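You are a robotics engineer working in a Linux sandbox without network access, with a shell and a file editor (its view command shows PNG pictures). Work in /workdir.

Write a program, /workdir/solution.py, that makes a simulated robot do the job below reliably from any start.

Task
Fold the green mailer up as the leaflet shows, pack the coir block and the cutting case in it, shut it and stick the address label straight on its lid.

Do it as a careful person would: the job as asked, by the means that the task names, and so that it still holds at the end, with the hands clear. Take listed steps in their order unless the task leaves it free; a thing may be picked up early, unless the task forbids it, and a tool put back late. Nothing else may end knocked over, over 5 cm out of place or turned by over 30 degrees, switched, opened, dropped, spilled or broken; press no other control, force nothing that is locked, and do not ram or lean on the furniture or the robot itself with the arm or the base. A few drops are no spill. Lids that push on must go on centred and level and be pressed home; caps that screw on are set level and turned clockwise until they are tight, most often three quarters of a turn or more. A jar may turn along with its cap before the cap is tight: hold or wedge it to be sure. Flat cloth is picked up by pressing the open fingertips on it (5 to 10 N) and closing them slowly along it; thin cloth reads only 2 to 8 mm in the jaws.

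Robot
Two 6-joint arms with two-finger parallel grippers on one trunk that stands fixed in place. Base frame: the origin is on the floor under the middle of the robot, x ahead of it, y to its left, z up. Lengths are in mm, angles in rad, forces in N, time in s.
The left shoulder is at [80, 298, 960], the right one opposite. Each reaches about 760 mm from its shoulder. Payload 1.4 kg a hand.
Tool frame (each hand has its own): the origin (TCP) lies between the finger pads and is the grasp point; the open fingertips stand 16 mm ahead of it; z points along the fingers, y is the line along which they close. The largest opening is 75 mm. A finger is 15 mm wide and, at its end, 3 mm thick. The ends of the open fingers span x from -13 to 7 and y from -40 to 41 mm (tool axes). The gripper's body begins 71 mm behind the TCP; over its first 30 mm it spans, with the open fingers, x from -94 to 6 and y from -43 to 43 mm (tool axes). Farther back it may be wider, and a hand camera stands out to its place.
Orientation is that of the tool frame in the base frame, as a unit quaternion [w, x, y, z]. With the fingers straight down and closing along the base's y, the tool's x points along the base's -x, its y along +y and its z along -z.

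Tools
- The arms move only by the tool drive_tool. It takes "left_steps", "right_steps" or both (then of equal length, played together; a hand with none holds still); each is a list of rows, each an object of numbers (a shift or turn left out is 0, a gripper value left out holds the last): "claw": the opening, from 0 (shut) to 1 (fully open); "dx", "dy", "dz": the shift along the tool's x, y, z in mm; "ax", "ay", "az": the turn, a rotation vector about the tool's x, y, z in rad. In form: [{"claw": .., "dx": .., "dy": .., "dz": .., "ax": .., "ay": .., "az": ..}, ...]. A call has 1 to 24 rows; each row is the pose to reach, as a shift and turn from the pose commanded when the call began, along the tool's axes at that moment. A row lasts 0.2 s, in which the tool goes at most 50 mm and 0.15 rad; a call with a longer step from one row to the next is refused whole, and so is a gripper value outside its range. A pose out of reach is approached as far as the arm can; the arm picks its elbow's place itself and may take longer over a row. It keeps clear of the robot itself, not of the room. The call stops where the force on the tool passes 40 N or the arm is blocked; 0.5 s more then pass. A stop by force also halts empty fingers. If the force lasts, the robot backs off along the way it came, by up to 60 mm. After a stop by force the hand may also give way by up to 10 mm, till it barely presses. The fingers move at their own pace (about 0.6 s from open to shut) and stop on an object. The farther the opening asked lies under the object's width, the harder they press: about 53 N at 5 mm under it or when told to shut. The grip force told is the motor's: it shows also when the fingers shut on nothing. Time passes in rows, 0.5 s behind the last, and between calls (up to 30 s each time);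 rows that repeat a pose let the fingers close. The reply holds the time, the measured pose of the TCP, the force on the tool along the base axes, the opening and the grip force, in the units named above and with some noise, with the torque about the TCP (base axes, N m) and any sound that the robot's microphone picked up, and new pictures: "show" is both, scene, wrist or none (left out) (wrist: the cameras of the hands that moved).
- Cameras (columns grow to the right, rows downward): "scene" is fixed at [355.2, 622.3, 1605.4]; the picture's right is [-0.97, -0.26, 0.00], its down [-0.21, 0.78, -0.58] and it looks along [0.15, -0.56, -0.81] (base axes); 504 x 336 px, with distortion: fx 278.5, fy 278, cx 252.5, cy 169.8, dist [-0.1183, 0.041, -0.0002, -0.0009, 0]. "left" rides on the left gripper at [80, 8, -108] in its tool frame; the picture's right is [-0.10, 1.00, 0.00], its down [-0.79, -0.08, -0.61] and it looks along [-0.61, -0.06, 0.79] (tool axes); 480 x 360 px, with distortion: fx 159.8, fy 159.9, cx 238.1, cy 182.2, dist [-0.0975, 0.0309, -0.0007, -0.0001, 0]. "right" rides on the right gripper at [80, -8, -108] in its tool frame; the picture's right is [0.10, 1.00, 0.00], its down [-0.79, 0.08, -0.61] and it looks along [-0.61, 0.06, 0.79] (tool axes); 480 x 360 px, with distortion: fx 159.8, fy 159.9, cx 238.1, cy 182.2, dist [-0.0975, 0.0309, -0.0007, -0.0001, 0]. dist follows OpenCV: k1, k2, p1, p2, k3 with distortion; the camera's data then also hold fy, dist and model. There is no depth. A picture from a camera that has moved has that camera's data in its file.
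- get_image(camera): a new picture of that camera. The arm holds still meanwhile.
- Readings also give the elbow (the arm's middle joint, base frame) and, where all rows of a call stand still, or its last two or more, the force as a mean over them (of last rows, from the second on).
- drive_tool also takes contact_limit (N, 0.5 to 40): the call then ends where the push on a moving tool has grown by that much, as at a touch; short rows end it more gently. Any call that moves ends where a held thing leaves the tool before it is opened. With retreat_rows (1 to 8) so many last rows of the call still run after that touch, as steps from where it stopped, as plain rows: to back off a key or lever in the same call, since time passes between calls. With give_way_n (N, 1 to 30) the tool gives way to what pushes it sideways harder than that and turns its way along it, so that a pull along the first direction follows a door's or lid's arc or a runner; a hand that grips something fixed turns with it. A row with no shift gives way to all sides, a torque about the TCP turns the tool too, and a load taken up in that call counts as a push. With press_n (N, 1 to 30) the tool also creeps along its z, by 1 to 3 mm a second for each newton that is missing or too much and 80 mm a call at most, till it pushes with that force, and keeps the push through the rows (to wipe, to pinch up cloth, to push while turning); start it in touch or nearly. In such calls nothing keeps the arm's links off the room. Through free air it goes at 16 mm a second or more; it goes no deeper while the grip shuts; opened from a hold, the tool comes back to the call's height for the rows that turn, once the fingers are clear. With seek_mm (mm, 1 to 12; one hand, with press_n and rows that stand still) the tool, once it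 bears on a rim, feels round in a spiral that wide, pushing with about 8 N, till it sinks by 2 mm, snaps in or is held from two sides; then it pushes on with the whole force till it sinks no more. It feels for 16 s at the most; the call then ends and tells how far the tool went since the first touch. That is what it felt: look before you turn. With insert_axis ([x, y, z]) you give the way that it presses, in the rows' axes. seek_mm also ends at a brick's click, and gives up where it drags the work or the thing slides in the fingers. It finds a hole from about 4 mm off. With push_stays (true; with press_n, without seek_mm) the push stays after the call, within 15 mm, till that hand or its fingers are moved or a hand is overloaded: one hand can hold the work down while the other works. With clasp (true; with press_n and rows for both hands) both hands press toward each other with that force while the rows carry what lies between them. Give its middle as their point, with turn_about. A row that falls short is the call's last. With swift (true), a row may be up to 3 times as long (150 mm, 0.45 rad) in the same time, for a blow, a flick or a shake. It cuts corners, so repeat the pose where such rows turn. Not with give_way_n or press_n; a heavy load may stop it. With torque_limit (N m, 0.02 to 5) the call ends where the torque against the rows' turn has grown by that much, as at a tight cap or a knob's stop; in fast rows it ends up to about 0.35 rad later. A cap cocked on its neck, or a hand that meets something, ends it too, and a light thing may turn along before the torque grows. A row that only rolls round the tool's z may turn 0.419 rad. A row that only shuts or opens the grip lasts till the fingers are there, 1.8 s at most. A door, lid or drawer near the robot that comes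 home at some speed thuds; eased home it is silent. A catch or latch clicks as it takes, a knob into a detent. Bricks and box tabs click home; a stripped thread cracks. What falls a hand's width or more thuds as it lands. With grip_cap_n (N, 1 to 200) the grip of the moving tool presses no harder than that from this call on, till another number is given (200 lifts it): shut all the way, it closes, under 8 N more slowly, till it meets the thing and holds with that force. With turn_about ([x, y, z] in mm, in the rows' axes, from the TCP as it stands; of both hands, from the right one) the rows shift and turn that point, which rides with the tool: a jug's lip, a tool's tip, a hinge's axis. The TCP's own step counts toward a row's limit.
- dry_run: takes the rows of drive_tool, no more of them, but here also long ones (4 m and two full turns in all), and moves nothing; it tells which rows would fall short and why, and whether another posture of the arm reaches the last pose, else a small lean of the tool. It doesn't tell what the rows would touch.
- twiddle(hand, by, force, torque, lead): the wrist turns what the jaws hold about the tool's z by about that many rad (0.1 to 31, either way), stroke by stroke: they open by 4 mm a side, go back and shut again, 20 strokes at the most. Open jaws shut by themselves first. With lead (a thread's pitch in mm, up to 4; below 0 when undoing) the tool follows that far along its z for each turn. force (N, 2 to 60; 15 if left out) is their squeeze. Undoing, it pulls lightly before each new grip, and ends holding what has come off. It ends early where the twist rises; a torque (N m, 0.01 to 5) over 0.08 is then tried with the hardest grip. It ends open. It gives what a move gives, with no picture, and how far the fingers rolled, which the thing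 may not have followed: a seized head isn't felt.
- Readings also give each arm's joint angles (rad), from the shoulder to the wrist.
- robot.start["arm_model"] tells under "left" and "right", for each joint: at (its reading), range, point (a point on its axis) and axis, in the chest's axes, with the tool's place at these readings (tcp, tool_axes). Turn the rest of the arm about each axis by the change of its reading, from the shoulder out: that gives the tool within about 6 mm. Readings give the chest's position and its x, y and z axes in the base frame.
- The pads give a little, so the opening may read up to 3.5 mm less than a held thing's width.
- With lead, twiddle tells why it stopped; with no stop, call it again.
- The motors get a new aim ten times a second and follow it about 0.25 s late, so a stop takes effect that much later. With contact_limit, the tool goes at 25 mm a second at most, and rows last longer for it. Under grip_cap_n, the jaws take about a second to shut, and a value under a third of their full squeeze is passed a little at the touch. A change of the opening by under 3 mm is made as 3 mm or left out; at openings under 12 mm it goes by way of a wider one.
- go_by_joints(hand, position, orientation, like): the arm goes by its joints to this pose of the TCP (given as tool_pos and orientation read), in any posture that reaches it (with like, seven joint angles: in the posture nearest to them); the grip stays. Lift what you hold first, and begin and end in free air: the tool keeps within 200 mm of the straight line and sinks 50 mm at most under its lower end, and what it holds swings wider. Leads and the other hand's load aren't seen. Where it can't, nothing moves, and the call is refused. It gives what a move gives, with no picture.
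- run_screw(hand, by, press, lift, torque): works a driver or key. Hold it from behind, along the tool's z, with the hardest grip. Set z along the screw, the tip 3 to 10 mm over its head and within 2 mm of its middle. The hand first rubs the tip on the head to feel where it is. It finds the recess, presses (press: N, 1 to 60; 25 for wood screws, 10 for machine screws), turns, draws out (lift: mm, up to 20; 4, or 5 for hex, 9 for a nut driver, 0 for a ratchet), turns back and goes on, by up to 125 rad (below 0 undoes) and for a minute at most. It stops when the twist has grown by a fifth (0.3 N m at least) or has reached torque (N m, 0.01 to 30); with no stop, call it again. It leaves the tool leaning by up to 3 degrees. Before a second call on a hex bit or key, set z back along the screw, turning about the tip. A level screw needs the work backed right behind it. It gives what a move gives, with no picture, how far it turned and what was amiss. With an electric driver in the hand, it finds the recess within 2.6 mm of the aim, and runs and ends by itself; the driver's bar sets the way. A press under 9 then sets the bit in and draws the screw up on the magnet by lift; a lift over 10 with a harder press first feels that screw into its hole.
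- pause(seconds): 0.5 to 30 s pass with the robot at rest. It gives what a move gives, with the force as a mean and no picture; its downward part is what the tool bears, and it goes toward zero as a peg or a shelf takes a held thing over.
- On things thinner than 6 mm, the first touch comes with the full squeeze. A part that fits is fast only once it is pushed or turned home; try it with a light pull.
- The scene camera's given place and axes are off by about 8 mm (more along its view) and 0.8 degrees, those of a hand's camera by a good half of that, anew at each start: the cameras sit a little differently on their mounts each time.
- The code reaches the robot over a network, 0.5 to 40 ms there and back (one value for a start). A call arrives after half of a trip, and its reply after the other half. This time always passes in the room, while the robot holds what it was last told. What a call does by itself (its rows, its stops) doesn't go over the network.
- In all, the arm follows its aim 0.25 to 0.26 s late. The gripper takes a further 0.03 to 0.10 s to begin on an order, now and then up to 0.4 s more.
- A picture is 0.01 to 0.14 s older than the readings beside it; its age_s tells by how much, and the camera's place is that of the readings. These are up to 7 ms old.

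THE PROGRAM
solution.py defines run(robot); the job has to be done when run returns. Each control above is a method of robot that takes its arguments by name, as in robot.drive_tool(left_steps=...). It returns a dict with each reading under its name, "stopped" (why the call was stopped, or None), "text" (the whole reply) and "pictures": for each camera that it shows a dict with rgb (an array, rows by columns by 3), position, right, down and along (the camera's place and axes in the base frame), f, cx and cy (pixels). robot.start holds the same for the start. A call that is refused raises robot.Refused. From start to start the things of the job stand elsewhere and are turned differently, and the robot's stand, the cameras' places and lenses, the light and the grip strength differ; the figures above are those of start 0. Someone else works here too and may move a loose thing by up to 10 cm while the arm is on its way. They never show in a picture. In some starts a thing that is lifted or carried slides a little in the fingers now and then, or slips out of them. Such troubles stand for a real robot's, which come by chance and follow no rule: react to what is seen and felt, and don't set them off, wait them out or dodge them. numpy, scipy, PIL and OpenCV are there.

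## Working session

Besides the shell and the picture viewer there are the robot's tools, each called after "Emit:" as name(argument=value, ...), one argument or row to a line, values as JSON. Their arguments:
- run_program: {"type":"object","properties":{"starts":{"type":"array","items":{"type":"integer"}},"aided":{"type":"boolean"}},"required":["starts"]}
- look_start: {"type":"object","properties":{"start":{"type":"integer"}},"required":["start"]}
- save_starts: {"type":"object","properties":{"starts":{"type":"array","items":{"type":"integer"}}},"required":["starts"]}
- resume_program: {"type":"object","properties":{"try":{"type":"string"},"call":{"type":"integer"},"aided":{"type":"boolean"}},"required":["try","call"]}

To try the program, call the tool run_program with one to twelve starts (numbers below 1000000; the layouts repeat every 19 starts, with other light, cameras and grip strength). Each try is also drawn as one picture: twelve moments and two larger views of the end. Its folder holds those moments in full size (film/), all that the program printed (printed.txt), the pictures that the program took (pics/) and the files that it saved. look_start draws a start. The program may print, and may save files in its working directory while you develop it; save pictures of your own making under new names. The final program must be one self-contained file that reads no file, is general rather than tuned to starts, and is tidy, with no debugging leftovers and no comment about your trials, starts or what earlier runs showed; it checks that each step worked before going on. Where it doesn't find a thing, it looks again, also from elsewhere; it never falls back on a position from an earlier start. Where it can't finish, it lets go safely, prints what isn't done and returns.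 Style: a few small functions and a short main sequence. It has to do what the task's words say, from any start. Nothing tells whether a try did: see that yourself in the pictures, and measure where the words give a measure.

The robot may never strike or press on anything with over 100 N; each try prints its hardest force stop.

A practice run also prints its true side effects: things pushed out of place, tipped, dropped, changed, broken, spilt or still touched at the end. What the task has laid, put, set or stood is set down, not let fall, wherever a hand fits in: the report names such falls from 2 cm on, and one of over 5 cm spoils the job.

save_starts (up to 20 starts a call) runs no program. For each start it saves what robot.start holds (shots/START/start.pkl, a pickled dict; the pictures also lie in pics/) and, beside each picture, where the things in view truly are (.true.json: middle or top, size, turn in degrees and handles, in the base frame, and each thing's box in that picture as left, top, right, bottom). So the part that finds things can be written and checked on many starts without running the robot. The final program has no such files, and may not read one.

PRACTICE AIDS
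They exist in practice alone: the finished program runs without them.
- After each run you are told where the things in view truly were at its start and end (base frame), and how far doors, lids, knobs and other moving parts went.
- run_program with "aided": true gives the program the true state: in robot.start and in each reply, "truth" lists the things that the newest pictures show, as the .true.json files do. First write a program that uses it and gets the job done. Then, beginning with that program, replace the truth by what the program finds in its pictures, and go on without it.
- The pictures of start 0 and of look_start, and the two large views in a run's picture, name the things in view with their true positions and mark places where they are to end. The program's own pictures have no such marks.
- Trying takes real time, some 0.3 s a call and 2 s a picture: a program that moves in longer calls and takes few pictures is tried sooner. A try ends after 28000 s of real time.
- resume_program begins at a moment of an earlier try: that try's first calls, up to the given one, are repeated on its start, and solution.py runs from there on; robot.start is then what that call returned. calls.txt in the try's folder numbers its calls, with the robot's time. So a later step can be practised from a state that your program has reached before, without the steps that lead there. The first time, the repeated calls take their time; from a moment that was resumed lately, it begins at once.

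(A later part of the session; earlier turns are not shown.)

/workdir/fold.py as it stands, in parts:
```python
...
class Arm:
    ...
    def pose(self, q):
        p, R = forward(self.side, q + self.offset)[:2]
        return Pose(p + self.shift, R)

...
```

```bash
cd /workdir; cat > lg <<'EOF'
#!/bin/bash
# ./lg RUN from-pattern to-pattern [n]
sed -n "/$2/,/$3/p" /workdir/runs/$1/log.txt | sed -E 's/ (front|back|Lfear|Lbear|Rfear|Rbear|Louter|Router|Ltop|Rtop|Linner|Rinner):(8[0-9]|9[0-9])(\/[0-9?]+)?//g; s/; the commanded pose.*//' | cut -c1-175 | head -${4:-60}
EOF
chmod +x lg; ./lg 104_start32 '===== fold_wings' '===== stick_label' 200 | grep -vE "withdraw|travel" | grep -vE "^[0-9]+ (pinch|let_go|take_lid|carry)"
```

```text
===== fold_wings call 301 928s
303 LOOK take_lid r 0.79/90 [442 -18   1] -2.0 tilt [0.5 0.3] err [ 0.8 -2.2] 0.3
308 fold_wing r [ 52 -60 108] d [ 0 -1 -3] w 2.0 
311 LOOK fold_wing l 0.87/112 [440 -20   2] -2.3 tilt [-0.7  0.6] err [-2.2 -4. ] 0.0
312 fold_wing l [ 72 115 108] d [-1 -4 -2] 
313 fold_wing l [ 52 117 108] d [-3 -6 -4] 
314 fold_wing l [ 44 112 108] d [-2 -5 -3] 
315 fold_wing l [ 42  65 108] d [-2  2 -4] 
316 fold_wing l [ 49  54 108] d [-1  0 -4] w 6.6 
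320 fold_wing l [ 49  54 108] d [-1  0 -7] w 6.2 
   searched 0.64 100 -> 0.66 79
322 LOOK fold_wing r 0.70/93 [441   3  -1] 0.9 tilt [-0.8  0.8] err [-0.5 21. ] 0.9 Lwing:172/172
323 fold_wing r [  72 -115  108] d [1 0 0] 
324 fold_wing r [  51 -117  108] d [-3  0 -4] 
325 fold_wing r [  44 -112  108] d [ 6 -5 -3] 
326 fold_wing r [  44 -112  108] d [ 1 -4 -2] 
327 fold_wing r [ 42 -65 108] d [ 26 -36   6] 
328 fold_wing r [ 42 -54 108] d [ 28 -44   4] 
   options 0.80/104 0.94/132 0.94/132 0.81/106 0.79/104
332 LOOK review r 0.94/132 [420 -30  -2] -3.1 tilt [0.1 0.3] err [ 0.4 -2.7] 0.4 lid:-3/-3 Lwing:172/172
TROUBLE the right wing did not stay in fold_wings:1692
334 release r [ -71 -374  232] d [-1 -2  2] 
   options 0.96/122 0.96/122 0.97/123 0.56/62 0.56/61
339 LOOK review r 0.97/123 [421 -30  -1] -2.6 tilt [-0.   0.5] err [ 0.4 -2.7] 0.2 Lwing:172/172 Rwing:-3/0
   options 0.96/121 0.96/121 0.96/121 0.90/98 0.88/98
340 LOOK review r 0.96/121 [421 -30  -2] -2.6 tilt [-0.   0.4] err [ 0.7 -2.8] 0.3 lid:-3/-2 Lwing:172/172
342 fold_wing l [ 49  54 108] d [-14  -9  -8] w 6.2 
344 LOOK fold_wing r 0.75/118 [422   1   0] -2.0 tilt [-1.5 -0.3] err [ 0.9 28.4] 0.9 lid:-5/-2 Lwing:172/172 Rwing:11/0
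345 fold_wing r [  77 -115  108] d [ 3 -1  3] 
346 fold_wing r [  56 -117  108] d [2 0 0] 
347 fold_wing r [  49 -112  108] d [12 -5  2] 
348 fold_wing r [  49 -112  108] d [10 -5  2] 
349 fold_wing r [  49 -112  108] d [ 4 -3  2] 
350 fold_wing r [ 47 -65 108] d [ 35 -37   6] 
351 fold_wing r [ 47 -54 108] d [ 36 -45   4] 
   options 0.72/82 0.79/110 0.78/109 0.80/110 0.74/84
355 LOOK review r 0.80/110 [409 -35   2] -0.5 tilt [0.7 0.8] err [ 5.6 -1.8] 0.1 lid:-8/3 Lwing:172/172 Rwing:5/?
TROUBLE the right wing did not stay in fold_wings:1692
357 release r [ -79 -362  231] d [-1  0 -2] 
   options 0.80/102 0.81/103 0.67/86 0.66/73 0.67/74
362 LOOK review r 0.81/103 [411 -34   1] -0.3 tilt [1.1 1.1] err [ 6.8 -1.2] 0.3 lid:-6/4 Lwing:172/172
   options 0.81/103 0.80/101 0.79/100 0.70/80 0.71/81
363 LOOK review r 0.81/103 [411 -34   1] -0.4 tilt [1.1 1.1] err [ 7. -1.] 0.2 lid:-6/4 Lwing:172/172 Rwing:-3/?
365 fold_wing l [ 49  54 108] d [-21 -12  -9] w 5.7 
   searched 0.65 108 -> 0.77 140
367 LOOK fold_wing r 0.77/140 [405  14   7] -1.8 tilt [-0.6  1.7] err [ 1.1 46.7] -1.3 lid:-8/5 flap:5/-1 Lwing:172/172 Rwing:-3/-2
368 fold_wing r [  79 -115  107] d [11 -8  7] 
369 fold_wing r [  59 -117  107] d [13 -7  6] 
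370 fold_wing r [  51 -112  107] d [ 23 -12   8] 
371 fold_wing r [  51 -112  107] d [ 20 -11   9] 
372 fold_wing r [  51 -112  107] d [16 -9  9] 
373 fold_wing r [ 49 -65 107] d [ 47 -42  12] w 33.7 
374 fold_wing r [ 50 -54 107] d [ 47 -50   9] w 16.7 
   options 0.62/84 0.77/110 0.77/110 0.78/112 0.63/85
378 LOOK review r 0.78/112 [405 -39   5] 0.0 tilt [-0.2  0.5] err [ 7.7 -0.7] 0.8 lid:-8/5 flap:5/-1 Lwing:172/172 Rwing:16/?
TROUBLE the right wing did not stay in fold_wings:1692
380 release l [ 49  54 108] d [ -8  -5 -11] 
381 release r [ -77 -362  223] d [-2 -2 -3] 
   options 0.86/114 0.86/114 0.61/90 0.74/75 0.77/79
389 LOOK review l 0.86/114 [422 -39   0] -10.6 tilt [0.3 0.1] err [ 1.6 -2.7] 0.4 lid:-4/-1 flap:5/-1 Lwing:103/104 Rwing:10/?
   options 0.85/114 0.86/115 0.85/113 0.78/102 0.79/100
390 LOOK review l 0.86/115 [422 -39   0] -10.9 tilt [0.1 0.1] err [ 1.9 -2.9] 0.1 lid:-4/-1 flap:5/-1 Lwing:103/104 Rwing:9/?
393 LOOK take_lid r 0.83/114 [420 -39   1] -10.1 tilt [0.5 0.9] err [-0.  -2.8] 0.9 flap:5/-1 Lwing:103/? Rwing:12/9
397 fold_wing r [ 51 -60 108] d [-3 -2 -3] w 2.0 
400 LOOK fold_wing l 0.83/115 [415 -37   2] -10.7 tilt [-0.5  0.5] err [-1.7 -1.7] 0.3 lid:-5/-1 Lwing:103/104 Rwing:12/5
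401 fold_wing l [ 76 115 108] d [ 0 -2 -5] 
402 fold_wing l [ 56 117 108] d [-12  -5  -7] 
403 fold_wing l [ 48 112 108] d [-12 -12  -5] 
404 fold_wing l [ 46  65 108] d [-1 -3 -3] 
405 fold_wing l [ 53  54 108] d [ 0  0 -3] w 10.1 
409 fold_wing l [ 53  54 108] d [ 1  1 -5] w 5.3 
   searched 0.68 94 -> 0.75 72
411 LOOK fold_wing r 0.68/94 [420 -42  -1] -9.1 tilt [0.6 0.1] err [-0.8  1.1] -0.4 Lwing:172/172 Rwing:7/8
412 fold_wing r [  73 -115  108] d [-2  1 -2] 
413 fold_wing r [  52 -117  108] d [-7  1 -5] 
414 fold_wing r [  45 -112  108] d [-8  2 -3] 
415 fold_wing r [ 43 -65 108] d [-4  1 -3] 
416 fold_wing r [ 43 -54 108] d [ 1 -4 -5] 
   options 0.94/116 0.80/103 0.81/103 0.94/114 0.94/116
420 LOOK review r 0.94/116 [417 -49  -1] -8.9 tilt [-0.5  0.1] err [ 0.4 -3. ] 0.3 Lwing:172/172 Rwing:95/92
===== centre_case call 421 1363s
423 THING packed cutting case [408. -63.] 116 0.05 err [-32.5 -15.3] 35.5
423 THING packed cutting case [433. -52.] -99 0.27 err [-8.1 -3.7] 0.6
===== shut_lid call 424 1381s
425 tuck_flap l [ 50  54 108] d [ 2 -4 -2] w 5.1 
   spot tuck_flap<shut_lid [509. -70.] -2 edge 335
427 tuck_flap l [17 54 93] d [-2 -1 -3] w 5.1 
   options 0.81/68 0.82/68 0.73/65 0.69/60
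429 LOOK tuck_flap r 0.82/68 [511 -74  -3] 0.4 tilt [-0.3 -0.2] err [2.2 3. ] 0.4 lid:45/43 Lwing:172/172 Rwing:93/92
430 tuck_flap r [-46   0 166] d [3 2 1] 
431 press_flap l [17 54 93] d [-2  0 -6] w 5.3 
431 press_flap r [-60   0 146] d [ 0  0 -1] |  coir[-23   5  11] cutt[24  2 20] Lwing:172 flap:26 lid:46 Rwing:92 @[509 -77] -0.6
432 press_flap l [17 54 93] d [-5 -4 -6] w 5.3 
432 press_flap r [-62   0 128] d [ 1  0 -3] |  coir[-23   5  11] cutt[24  2 20] Lwing:172 flap:56 lid:47 Rwing:92 @[509 -77] -0.6
433 press_flap l [18 54 95] d [-5 -4 -5] w 5.3 
433 press_flap r [-53   0 116] d [ 6 -2 -3] |  coir[-23   5  11] cutt[24  2 20] Lwing:172 flap:91 lid:43 Rwing:92 @[509 -76] -0.6
434 press_flap l [20 54 96] d [-7 -5 -4] w 5.1 
434 press_flap r [-29   0 100] d [10 -2  5] |  coir[-23   6  12] cutt[24  2 20] flap:139 Lwing:172 lid:39 Rwing:92 @[508 -77] -0.6
435 press_flap l [11 54 85] d [-12  -5  -3] w 5.1 
435 press_flap r [-37   0  78] d [8 0 8] |  coir[-24   6  13] cutt[24  2 22] flap:146 Lwing:172 lid:54 Rwing:92 @[502 -77] -0.6 tilt 1
436 press_flap l [ 7 54 77] d [-14  -7  -2] w 5.1 
436 press_flap r [-42   0  70] d [ 3 -1  2] |  coir[-25   5  15] cutt[24  2 23] flap:135 Lwing:172 lid:64 Rwing:92 @[500 -80] -1.1 tilt 2
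437 tuck_flap l [ 7 54 77] d [-8 -4 -3] w 5.1 
437 tuck_flap r [-59   0  78] d [-2  2  0] 
438 tuck_flap r [ -3   0 107] d [-1 -4 -1] 
   options 0.72/62 0.46/43
439 LOOK tuck_flap r 0.72/62 [504 -69   2] 0.2 tilt [-0.8 -0.4] err [ 0.3 10.5] 0.2 lid:70/66 flap:103/105 Lwing:172/172 Rwing:93/92
440 hand_over_lid r [-9  0 95] d [ 0 -3 -4] 
441 hand_over_lid l [ 9 54 81] d [-7 -4 -3] w 5.1 
442 hand_over_lid l [-10 151  94] d [ 0  0 -2] 
443 shut_lid r [-18   0  65] d [-1 -4  4] 
445 lift_off r [-18   0 145] d [-1 -2 -2] 
   options 0.68/62 0.88/80 0.71/58
448 LOOK shut_lid r 0.88/80 [498 -81   0] -0.4 tilt [ 0.5 -0.1] err [-1.1 -2.4] 0.8 lid:70/69 flap:102/104 Lwing:100/103 Rwing:93/92
===== stick_label call 448 1452s
```

```bash
cd /workdir; wc -l src/*.py
```

```text
  123 src/1_geometry.py
  172 src/2_arms.py
  306 src/3_vision.py
  234 src/4_rig.py
   84 src/5_calibrate.py
  122 src/6_things.py
  233 src/7_walls.py
  244 src/8_sides.py
  284 src/8p_lid.py
  179 src/8q_label.py
   90 src/9_main.py
 2071 total
```

```bash
cd /workdir; cat src/8p_lid.py src/9_main.py
```

```text
# ---------------------------------------------------------------- packing and shutting

BLOCK_PLACE, CASE_PLACE = Pose(vec(-1, -8, 3), turn(Z, 90)), Pose(vec(-1, -6, 20), turn(Z, 97))


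def turn_for_packing(rig):
    """Turn the box so that its front faces the things and its lid is out of the wrist's way."""
    left = rig.left
    take_wall(rig, left)
    inside = [Way(vec(u, 0, z), aim(0, 0, 90)) for u, z in ((0, 7), (0, 80), (-110, 20))]
    rig.carry(left, best_spot(rig, flat(440, 170, -105), {left: inside + [on_wall(left), behind(on_wall(left), 70)]}))
    let_go(rig, left, 36, 60)


def look_inside(rig, name, place):
    """The pose of a thing in the box, or None if it is not seen there."""
    left = rig.left
    rig.travel(left, Way((-105, 0, 130), aim(0, 0, 90), gap=2 * SIZES[name][1] + 13))
    pose, score = search_thing(rig.look(left), 'packed ' + name, levelled(left.frame) @ place, 40)
    return pose if score > 0.38 and name not in rig.things else None


def fetch(rig, name, place):
    """Take a thing from the table and lay it into the box."""
    left, upright = rig.left, GRIPS[:2]
    before = levelled(left.frame) @ Pose(-110 * X, place.R)
    if plan_grip(rig, rig.things.get(name) or find_thing(rig, name), before, upright)[0] < 3:
        others = [rig.things[other].p for other in CONTENTS if other != name and other in rig.things]
        park(rig, name, max(parking_spots(rig), key=lambda spot: min([norm(spot.p - p) for p in others] + [99])))
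    pose, grip, before = hover(rig, name, before, upright)
    pick(rig, name, pose, grip)
    bring(rig, grip, pose, before)
    rig.go(left, Way((-105, 0, 76)), Way((*place.p[:2], 76)))
    rig.settle(left)
    set_down(rig, name, grip, Pose(left.frame(place.p + 3 * Y), before.R))


def shift(rig, name, pose, goal):
    """Set a thing right that lies in the box."""
    _, grip, goal = plan_grip(rig, goal, goal, GRIPS[:2])
    pose = Pose(pose.p, turn(Z, wrap(pose.yaw - goal.yaw, 180)) @ goal.R)
    rig.go(rig.left, Way(75 * Z, grip.R), frame=pose)
    pick(rig, name, pose, grip)
    rig.go(rig.left, Way(grip.p + 10 * Z), frame=pose, step=5)
    set_down(rig, name, grip, goal)


def pack(rig, name, place, leeway):
    """Lay a thing into the middle of the box, clear of where the lid's wings come down."""
    if look_inside(rig, name, place) is None:
        fetch(rig, name, place)
    for _ in range(3):
        pose = look_inside(rig, name, place)
        goal = levelled(rig.left.frame) @ place
        if pose is None or (abs(goal.inverse(pose.p)[:2]) < (leeway, 14)).all() and abs(wrap(pose.yaw - goal.yaw, 180)) < 15:
            return
        shift(rig, name, pose, goal)


def pack_block(rig):
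    pack(rig, 'coir block', BLOCK_PLACE, 14)


def pack_case(rig):
    pack(rig, 'cutting case', CASE_PLACE, 7)


def wing_tool(arm):
    lean = 77 if arm.side > 0 else 52
    return tool(vec(0, -arm.side * sin(lean), -cos(lean)), -Z)


def on_wing(arm, angle, force=0, behind_lid=7, r=33):
    """One finger leads a wing round to an angle, while the other keeps behind the upright lid."""
    along, inward = arm.side * Y * cos(angle) - X * sin(angle), -X * cos(angle) - arm.side * Y * sin(angle)
    finger = vec(51.5, 85 * arm.side, 108) + r * along - np.interp(angle, (0, 90), (4, 2)) * inward
    gap = max(53 + behind_lid - finger[0], 14)
    return Way(finger + X * gap / 2, wing_tool(arm), gap, force * inward)


def lid_frame(rig, arm):
    """The mailer's frame, shifted and tipped along with the lid from where that stands upright."""
    seen = card_points(arm.frame, rig.angles, vec(158, 0, 1.5)[None])[0]
    R = arm.frame.R @ turn(Y, -rig.angles['lid'] * (rig.angles['lid'] > 15))
    return Pose(seen - R @ vec(51.5, 0, 108), R)


def beside_lid(arm, **more):
    """The jaws round the lid's side, where its wing comes to lie."""
    return Way(vec(51.5, 60 * arm.side, 108), wing_tool(arm), **more)


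def take_lid(rig, arm):
    way = beside_lid(arm, gap=40)
    rig.travel(arm, behind(way, 88), lid_frame(rig, arm))
    rig.look(arm)
    rig.go(arm, behind(way, 80), way, frame=lid_frame(rig, arm))
    pinch(rig, arm, 'lid')
    rig.go(arm, Way(way.p))
    rig.bend({'lid': 0})


def squeezing(arm, gap):
    """Waypoints that lay a half folded wing against the lid and squeeze both together to a gap."""
    return [on_wing(arm, 145, 0, 5), on_wing(arm, 158, 0, 3), Way((52 - max(gap, 5) / 2, 54 * arm.side, 108), gap=gap), Way()]


def fold_wing(rig, arm, gap):
    """Fold a wing against the lid, which the other hand holds."""
    way = partial(on_wing, arm)
    rig.go(rig.other(arm), Way(push=-6 * Z))
    rig.travel(arm, behind(way(-18), 55), lid_frame(rig, arm))
    rig.look(arm)
    lid = lid_frame(rig, arm)
    rig.go(arm, behind(way(-18), 45), way(-18), frame=lid)
    rig.go(arm, way(0, 3.5), way(20, 3.5), frame=lid, step=8)
    for force in (3.5, 6, 8.5):
        rig.go(arm, way(45, force, r=35), frame=lid, step=8)
        if arm.lag[0] < 5:
            break
    rig.go(arm, *[way(angle, 4.5) for angle in (70, 90, 110)], way(130), frame=lid, step=8)
    rig.go(arm, *squeezing(arm, gap), frame=lid, step=8, grip_cap_n=25)
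    rig.pause(6)


def press_wings_in(rig):
    """Press both folded wings in at once, so that the box stays where it is, till the left one lies against the lid."""
    left, right = rig.arms
    for arm in rig.arms:
        rig.travel(arm, behind(on_wing(arm, 75), 55), lid_frame(rig, arm))
        rig.look(arm)
    lid = lid_frame(rig, left)
    rig.move({arm: [behind(on_wing(arm, 75), 45), on_wing(arm, 75), on_wing(arm, 90, 1), on_wing(arm, 110, 2),
                    on_wing(arm, 130, 2), *squeezing(arm, gap)] for arm, gap in ((left, 0), (right, 18))}, lid, 8, grip_cap_n=25)
    let_go(rig, right, 20)
    rest(rig, right)


def take_left_wing(rig):
    """Get the lid into the left hand, together with its wing, which is folded against it."""
    left, right = rig.arms
    if left.holds == 'lid':
        return
    if rig.angles['right wing'] > 45:
        press_wings_in(rig)
    else:
        take_lid(rig, right)
        if left.holds:
            let_go(rig, left, 36, 80)
        fold_wing(rig, left, 0)
    pinch(rig, left, 'lid', 7)
    rig.bend({'left wing': 172}, 1)
    if right.holds:
        let_go(rig, right, 30, 85)


def turn_for_shutting(rig):
    """Turn the box back, so that each hand has a wing on its side; dragged, it would shake its contents about."""
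    left = rig.left
    take_wall(rig, left)
    work = {arm: [behind(on_wing(arm, -18), 55), on_wing(arm, 90), on_wing(arm, 172)] for arm in rig.arms}
    work[left].append(on_wall(left))
    rig.carry(left, best_spot(rig, flat(445, 10, -2), work), lift=16)


def fold_wings(rig):
    right = rig.right
    take_left_wing(rig)
    fold_wing(rig, right, 18)
    let_go(rig, right, 20)
    rig.bend({'right wing': 94})
    review(rig, ['right wing'])
    if rig.angles['right wing'] < 45:
        raise Trouble('the right wing did not stay in')
    rig.bend({'right wing': 93}, 1)


def centre_case(rig):
    """Draw the case back with a fingertip, should it have slid to where a wing or the flap comes down."""
    right = rig.right
    for _ in range(4):
        rig.travel(right, Way((-15, -15, 115), aim(-30, -20, 75), gap=0))
        view = rig.view(right)
        fits = [search_thing(view, 'packed cutting case', right.frame @ place, 28, 15) for place in (CASE_PLACE, CASE_PLACE @ HALF_TURN)]
        pose, score = max(fits, key=lambda fit: fit[1])
        start, goal = right.frame.inverse(pose.p) * vec(1, 1, 0) + 36 * Z, vec(-1, -4, 36)
        if score < 0.3 or norm(goal - start) < 12:
            break
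        rig.go(right, Way(start + 16 * Z), step=15)
        rig.go(right, Way(start, push=-3 * Z), Way(goal, push=1.5 * unit(goal - start) - 3 * Z), Way(goal + 25 * Z), step=4)
    rest(rig, right)


def holding_lid(arm, angle, **more):
    hinge, R = vec(51.5, 0, 60.8), turn(Y, -angle)
    return Way(hinge + R @ vec(-2, 54 * arm.side, 47.2), R @ wing_tool(arm), **more)


def on_lid(lid, flap, r, lean, off=4, force=0):
    """The right fingertips on the flap (r > 0 from its hinge) or on the lid (r < 0)."""
    along, inward = swing(X, 90 + lid + flap * (r > 0))
    p = vec(51.5, 0, 60.8) + 99.4 * swing(X, 90 + lid)[0] + r * along - off * inward
    return Way(p, aim(-lean, -20, 75), 0, force * inward)


def press_flap(rig, stages, extra):
    """The right hand presses on the flap, while the left holds the lid against that."""
    pushing = [on_lid(*stage, force=extra + (6 if stage[1] < 70 else 7.5)) for stage in stages]
    holding = [holding_lid(rig.left, stage[0]) for stage in stages]
    for push, hold in zip(pushing, holding):
        against = -push.push * vec(1, 1, 0)
        hold.push, hold.twist = against - 4 * Z, np.cross(push.p - hold.p, against) * Z * 1.5
    rig.move({rig.left: holding, rig.right: pushing}, step=8)


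def bend_flap(rig):
    """Bend the flap round and lower the lid with it, pressing harder where the flap does not follow."""
    extra = 0
    for stages in ([(45, 10, 44, 10), (45, 30, 44, 12)], [(45, 55, 43, 15)], [(42, 80, 42, 25)], [(40, 102, 41, 32), (40, 122, 40, 36)],
                   [(50, 122, 39, 38), (57, 122, 37, 40)], [(62, 120, 33, 40), (67, 116, 29, 40)]):
        press_flap(rig, stages, extra)
        while rig.right.lag[2] > 9:
            extra += 1.5
            if extra > 4.5:
                raise Trouble('the flap did not bend')
            press_flap(rig, stages[-1:], extra)


def tuck_flap(rig):
    """Bend the flap and lead it in behind the front wall."""
    left, right = rig.arms
    work = {left: [holding_lid(left, 0), holding_lid(left, 67), behind(holding_lid(left, 60), 100)],
            right: [on_lid(45, 0, 44, 10, 50), on_lid(40, 116, 34, 36), on_lid(67, 116, 28, 40), on_lid(90, 0, -30, 10)]}
    take_left_wing(rig)
    rig.go(left, *[holding_lid(left, angle) for angle in np.linspace(rig.angles['lid'], 0, 4)[1:]], step=10)
    rig.bend({'lid': 0})
    rig.carry(left, best_spot(rig, flat(485, 5, 2), work))
    rig.go(left, *[holding_lid(left, angle, push=-5 * Z) for angle in (0, 15, 30, 45)], step=10)
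    rig.bend({'lid': 45}, 8)
    rig.travel(right, on_lid(45, 0, 44, 10, 50))
    rig.look(right, *({'flap': angle} for angle in (0, 35, 75)))
    rig.go(right, on_lid(45, 0, 44, 10, 6), step=12)
    bend_flap(rig)
    rig.move({left: [holding_lid(left, 67, push=-4 * Z)], right: [on_lid(67, 100, 25, 40, 14)]})
    rig.go(right, Way((-65, 0, 125), aim(-25, -20, 75)), Way((-20, 0, 125)), on_lid(64, 0, -30, 10, 18), step=12)
    rig.bend({'lid': 66, 'flap': 103})
    rig.look(right, {'lid': 62, 'flap': 55})
    if rig.angles['flap'] < 85:
        raise Trouble('the flap did not go in')


def hand_over_lid(rig):
    """The right hand keeps the lid down, while the left lets its wing spring out over the contents."""
    left, right = rig.arms
    angle = 64 + np.clip(67 - rig.angles['lid'], -2, 3)
    rig.go(right, on_lid(64, 0, -30, 10, force=1.5), step=6)
    rig.go(left, holding_lid(left, angle), step=4)
    left.holds = None
    out = holding_lid(left, angle, gap=14)
    rig.go(left, out, behind(out, 45, gap=24), behind(holding_lid(left, 60), 100), step=10)


def shut_lid(rig):
    """Tuck the flap, unless it is in, and press the lid home."""
    left, right = rig.arms
    if left.holds or rig.angles['lid'] < 60:
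        tuck_flap(rig)
        hand_over_lid(rig)
    else:
        rig.travel(right, on_lid(rig.angles['lid'], 0, -30, 10, 25))
    ways = [on_lid(angle, 0, -30, 10, force=4) for angle in (75, 83, 90)]
    rig.go(right, *ways, on_lid(90, 0, -30, 10, force=8 + rig.tries), step=8)
    rig.pause(5)
    home = right.frame.inverse(right.pose(right.at).p)[2] < 72
    lift_off(rig, right, 80)
    rest(rig, left)
    rig.bend({'left wing': 100}, 1)
    rig.bend({'lid': 88, 'flap': 90})
    rig.look(right, {'lid': 66, 'flap': 103}, {'lid': 46, 'flap': 68})
    if rig.angles['lid'] < (60 if home else 80):
        raise Trouble('the lid did not stay shut')
    rig.bend({'lid': 91, 'flap': 88}, 1)


# ---------------------------------------------------------------- the job

STEPS = {                                                    # each with the hinges that it may leave half bent
    calibrate: (),
    find_feeder: (),
    clear_table: (),
    crease_walls: ('floor', 'back', 'front'),
    fold_front: ('front', 'floor'),
    fold_back: ('back', 'floor', 'lid'),
    fold_right_ears: ('back', 'lid', 'right back ear', 'right front ear'),
    fold_right_side: ('right outer', 'right top', 'right inner', 'back', 'lid'),
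    lean_lid_back: ('lid',),
    fold_left_ears: ('lid', 'left back ear', 'left front ear'),
    fold_left_side: ('left outer', 'left top', 'left inner'),
    turn_for_packing: (),
    pack_block: (),
    pack_case: (),
    turn_for_shutting: (),
    fold_wings: ('lid', 'right wing'),
    centre_case: (),
    shut_lid: ('lid', 'flap'),
    stick_label: (),
    smooth_label: ()}


def release(rig, arm):
    """Set down or let go what a hand holds, unless it is the label."""
    if arm.holds in CONTENTS and arm.width > 30:
        with suppress(Trouble):
            rig.go(arm, Way(arm.here(ROOM).p * vec(1, 1, 0) + 4 * Z), frame=ROOM, step=5, contact_limit=10)
    if rig.angles[arm.name + ' wing'] > 120:
        rig.bend({arm.name + ' wing': 103}, 1)
    if arm.holds != 'label':
        gap, arm.holds = min(arm.width + (36 if arm.holds == 'lid' else 16), 75), None
        with suppress(Trouble):
            rig.go(arm, Way(gap=gap), Way(), grip_cap_n=200)


def withdraw(rig):
    """Free the hands and take them away; at first the left keeps the lid with its wing."""
    left = rig.left
    keeps = left.holds == 'lid' and left.width > 4 and rig.tries < 2
    arms = [rig.right] if keeps else rig.arms
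    for arm in arms:
        arm.lever = NIL
        release(rig, arm)
    for arm in arms:
        with suppress(Trouble):
            rig.go(arm, behind(arm.here(), 70), step=12)
        with suppress(Trouble):
            rig.go(arm, Way(arm.here().p + 50 * Z))
    for arm in arms:
        with suppress(Trouble):
            rest(rig, arm, arm.gap)


def review(rig, hinges):
    """See afresh where the mailer is and how some of its hinges stand."""
    for arm in rig.arms[::-1] if 'right' in hinges[0] else rig.arms:
        with suppress(Trouble):
            if arm.holds:
                continue
            rig.travel(arm, Way((-110, 150 * arm.side, 190), aim(-10, 15 * arm.side, -30 * arm.side), gap=0))
            rig.bend({name: rig.angles[name] for name in hinges}, 15)
            for name in hinges:
                rig.look(arm, *({name: angle} for angle in ((0, 16) if name == 'floor' else (0, 30, 60, 95))))
            return rest(rig, arm)
    raise Trouble('the mailer was not seen')


def attempt(rig, step):
    """Do a step, beginning it anew where it goes wrong; return whether it is done."""
    for rig.tries in range(5):
        try:
            if rig.tries and STEPS[step]:
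                review(rig, STEPS[step])
            step(rig)
            return True
        except Trouble as trouble:
            print(f'{step.__name__}: {trouble}')
            withdraw(rig)
    return False


def run(robot):
    rig, steps = Rig(robot), list(STEPS)
    while steps and attempt(rig, steps[0]):
        del steps[0]
    if steps:
        print('Not done:', ', '.join(step.__name__.replace('_', ' ') for step in steps))
```

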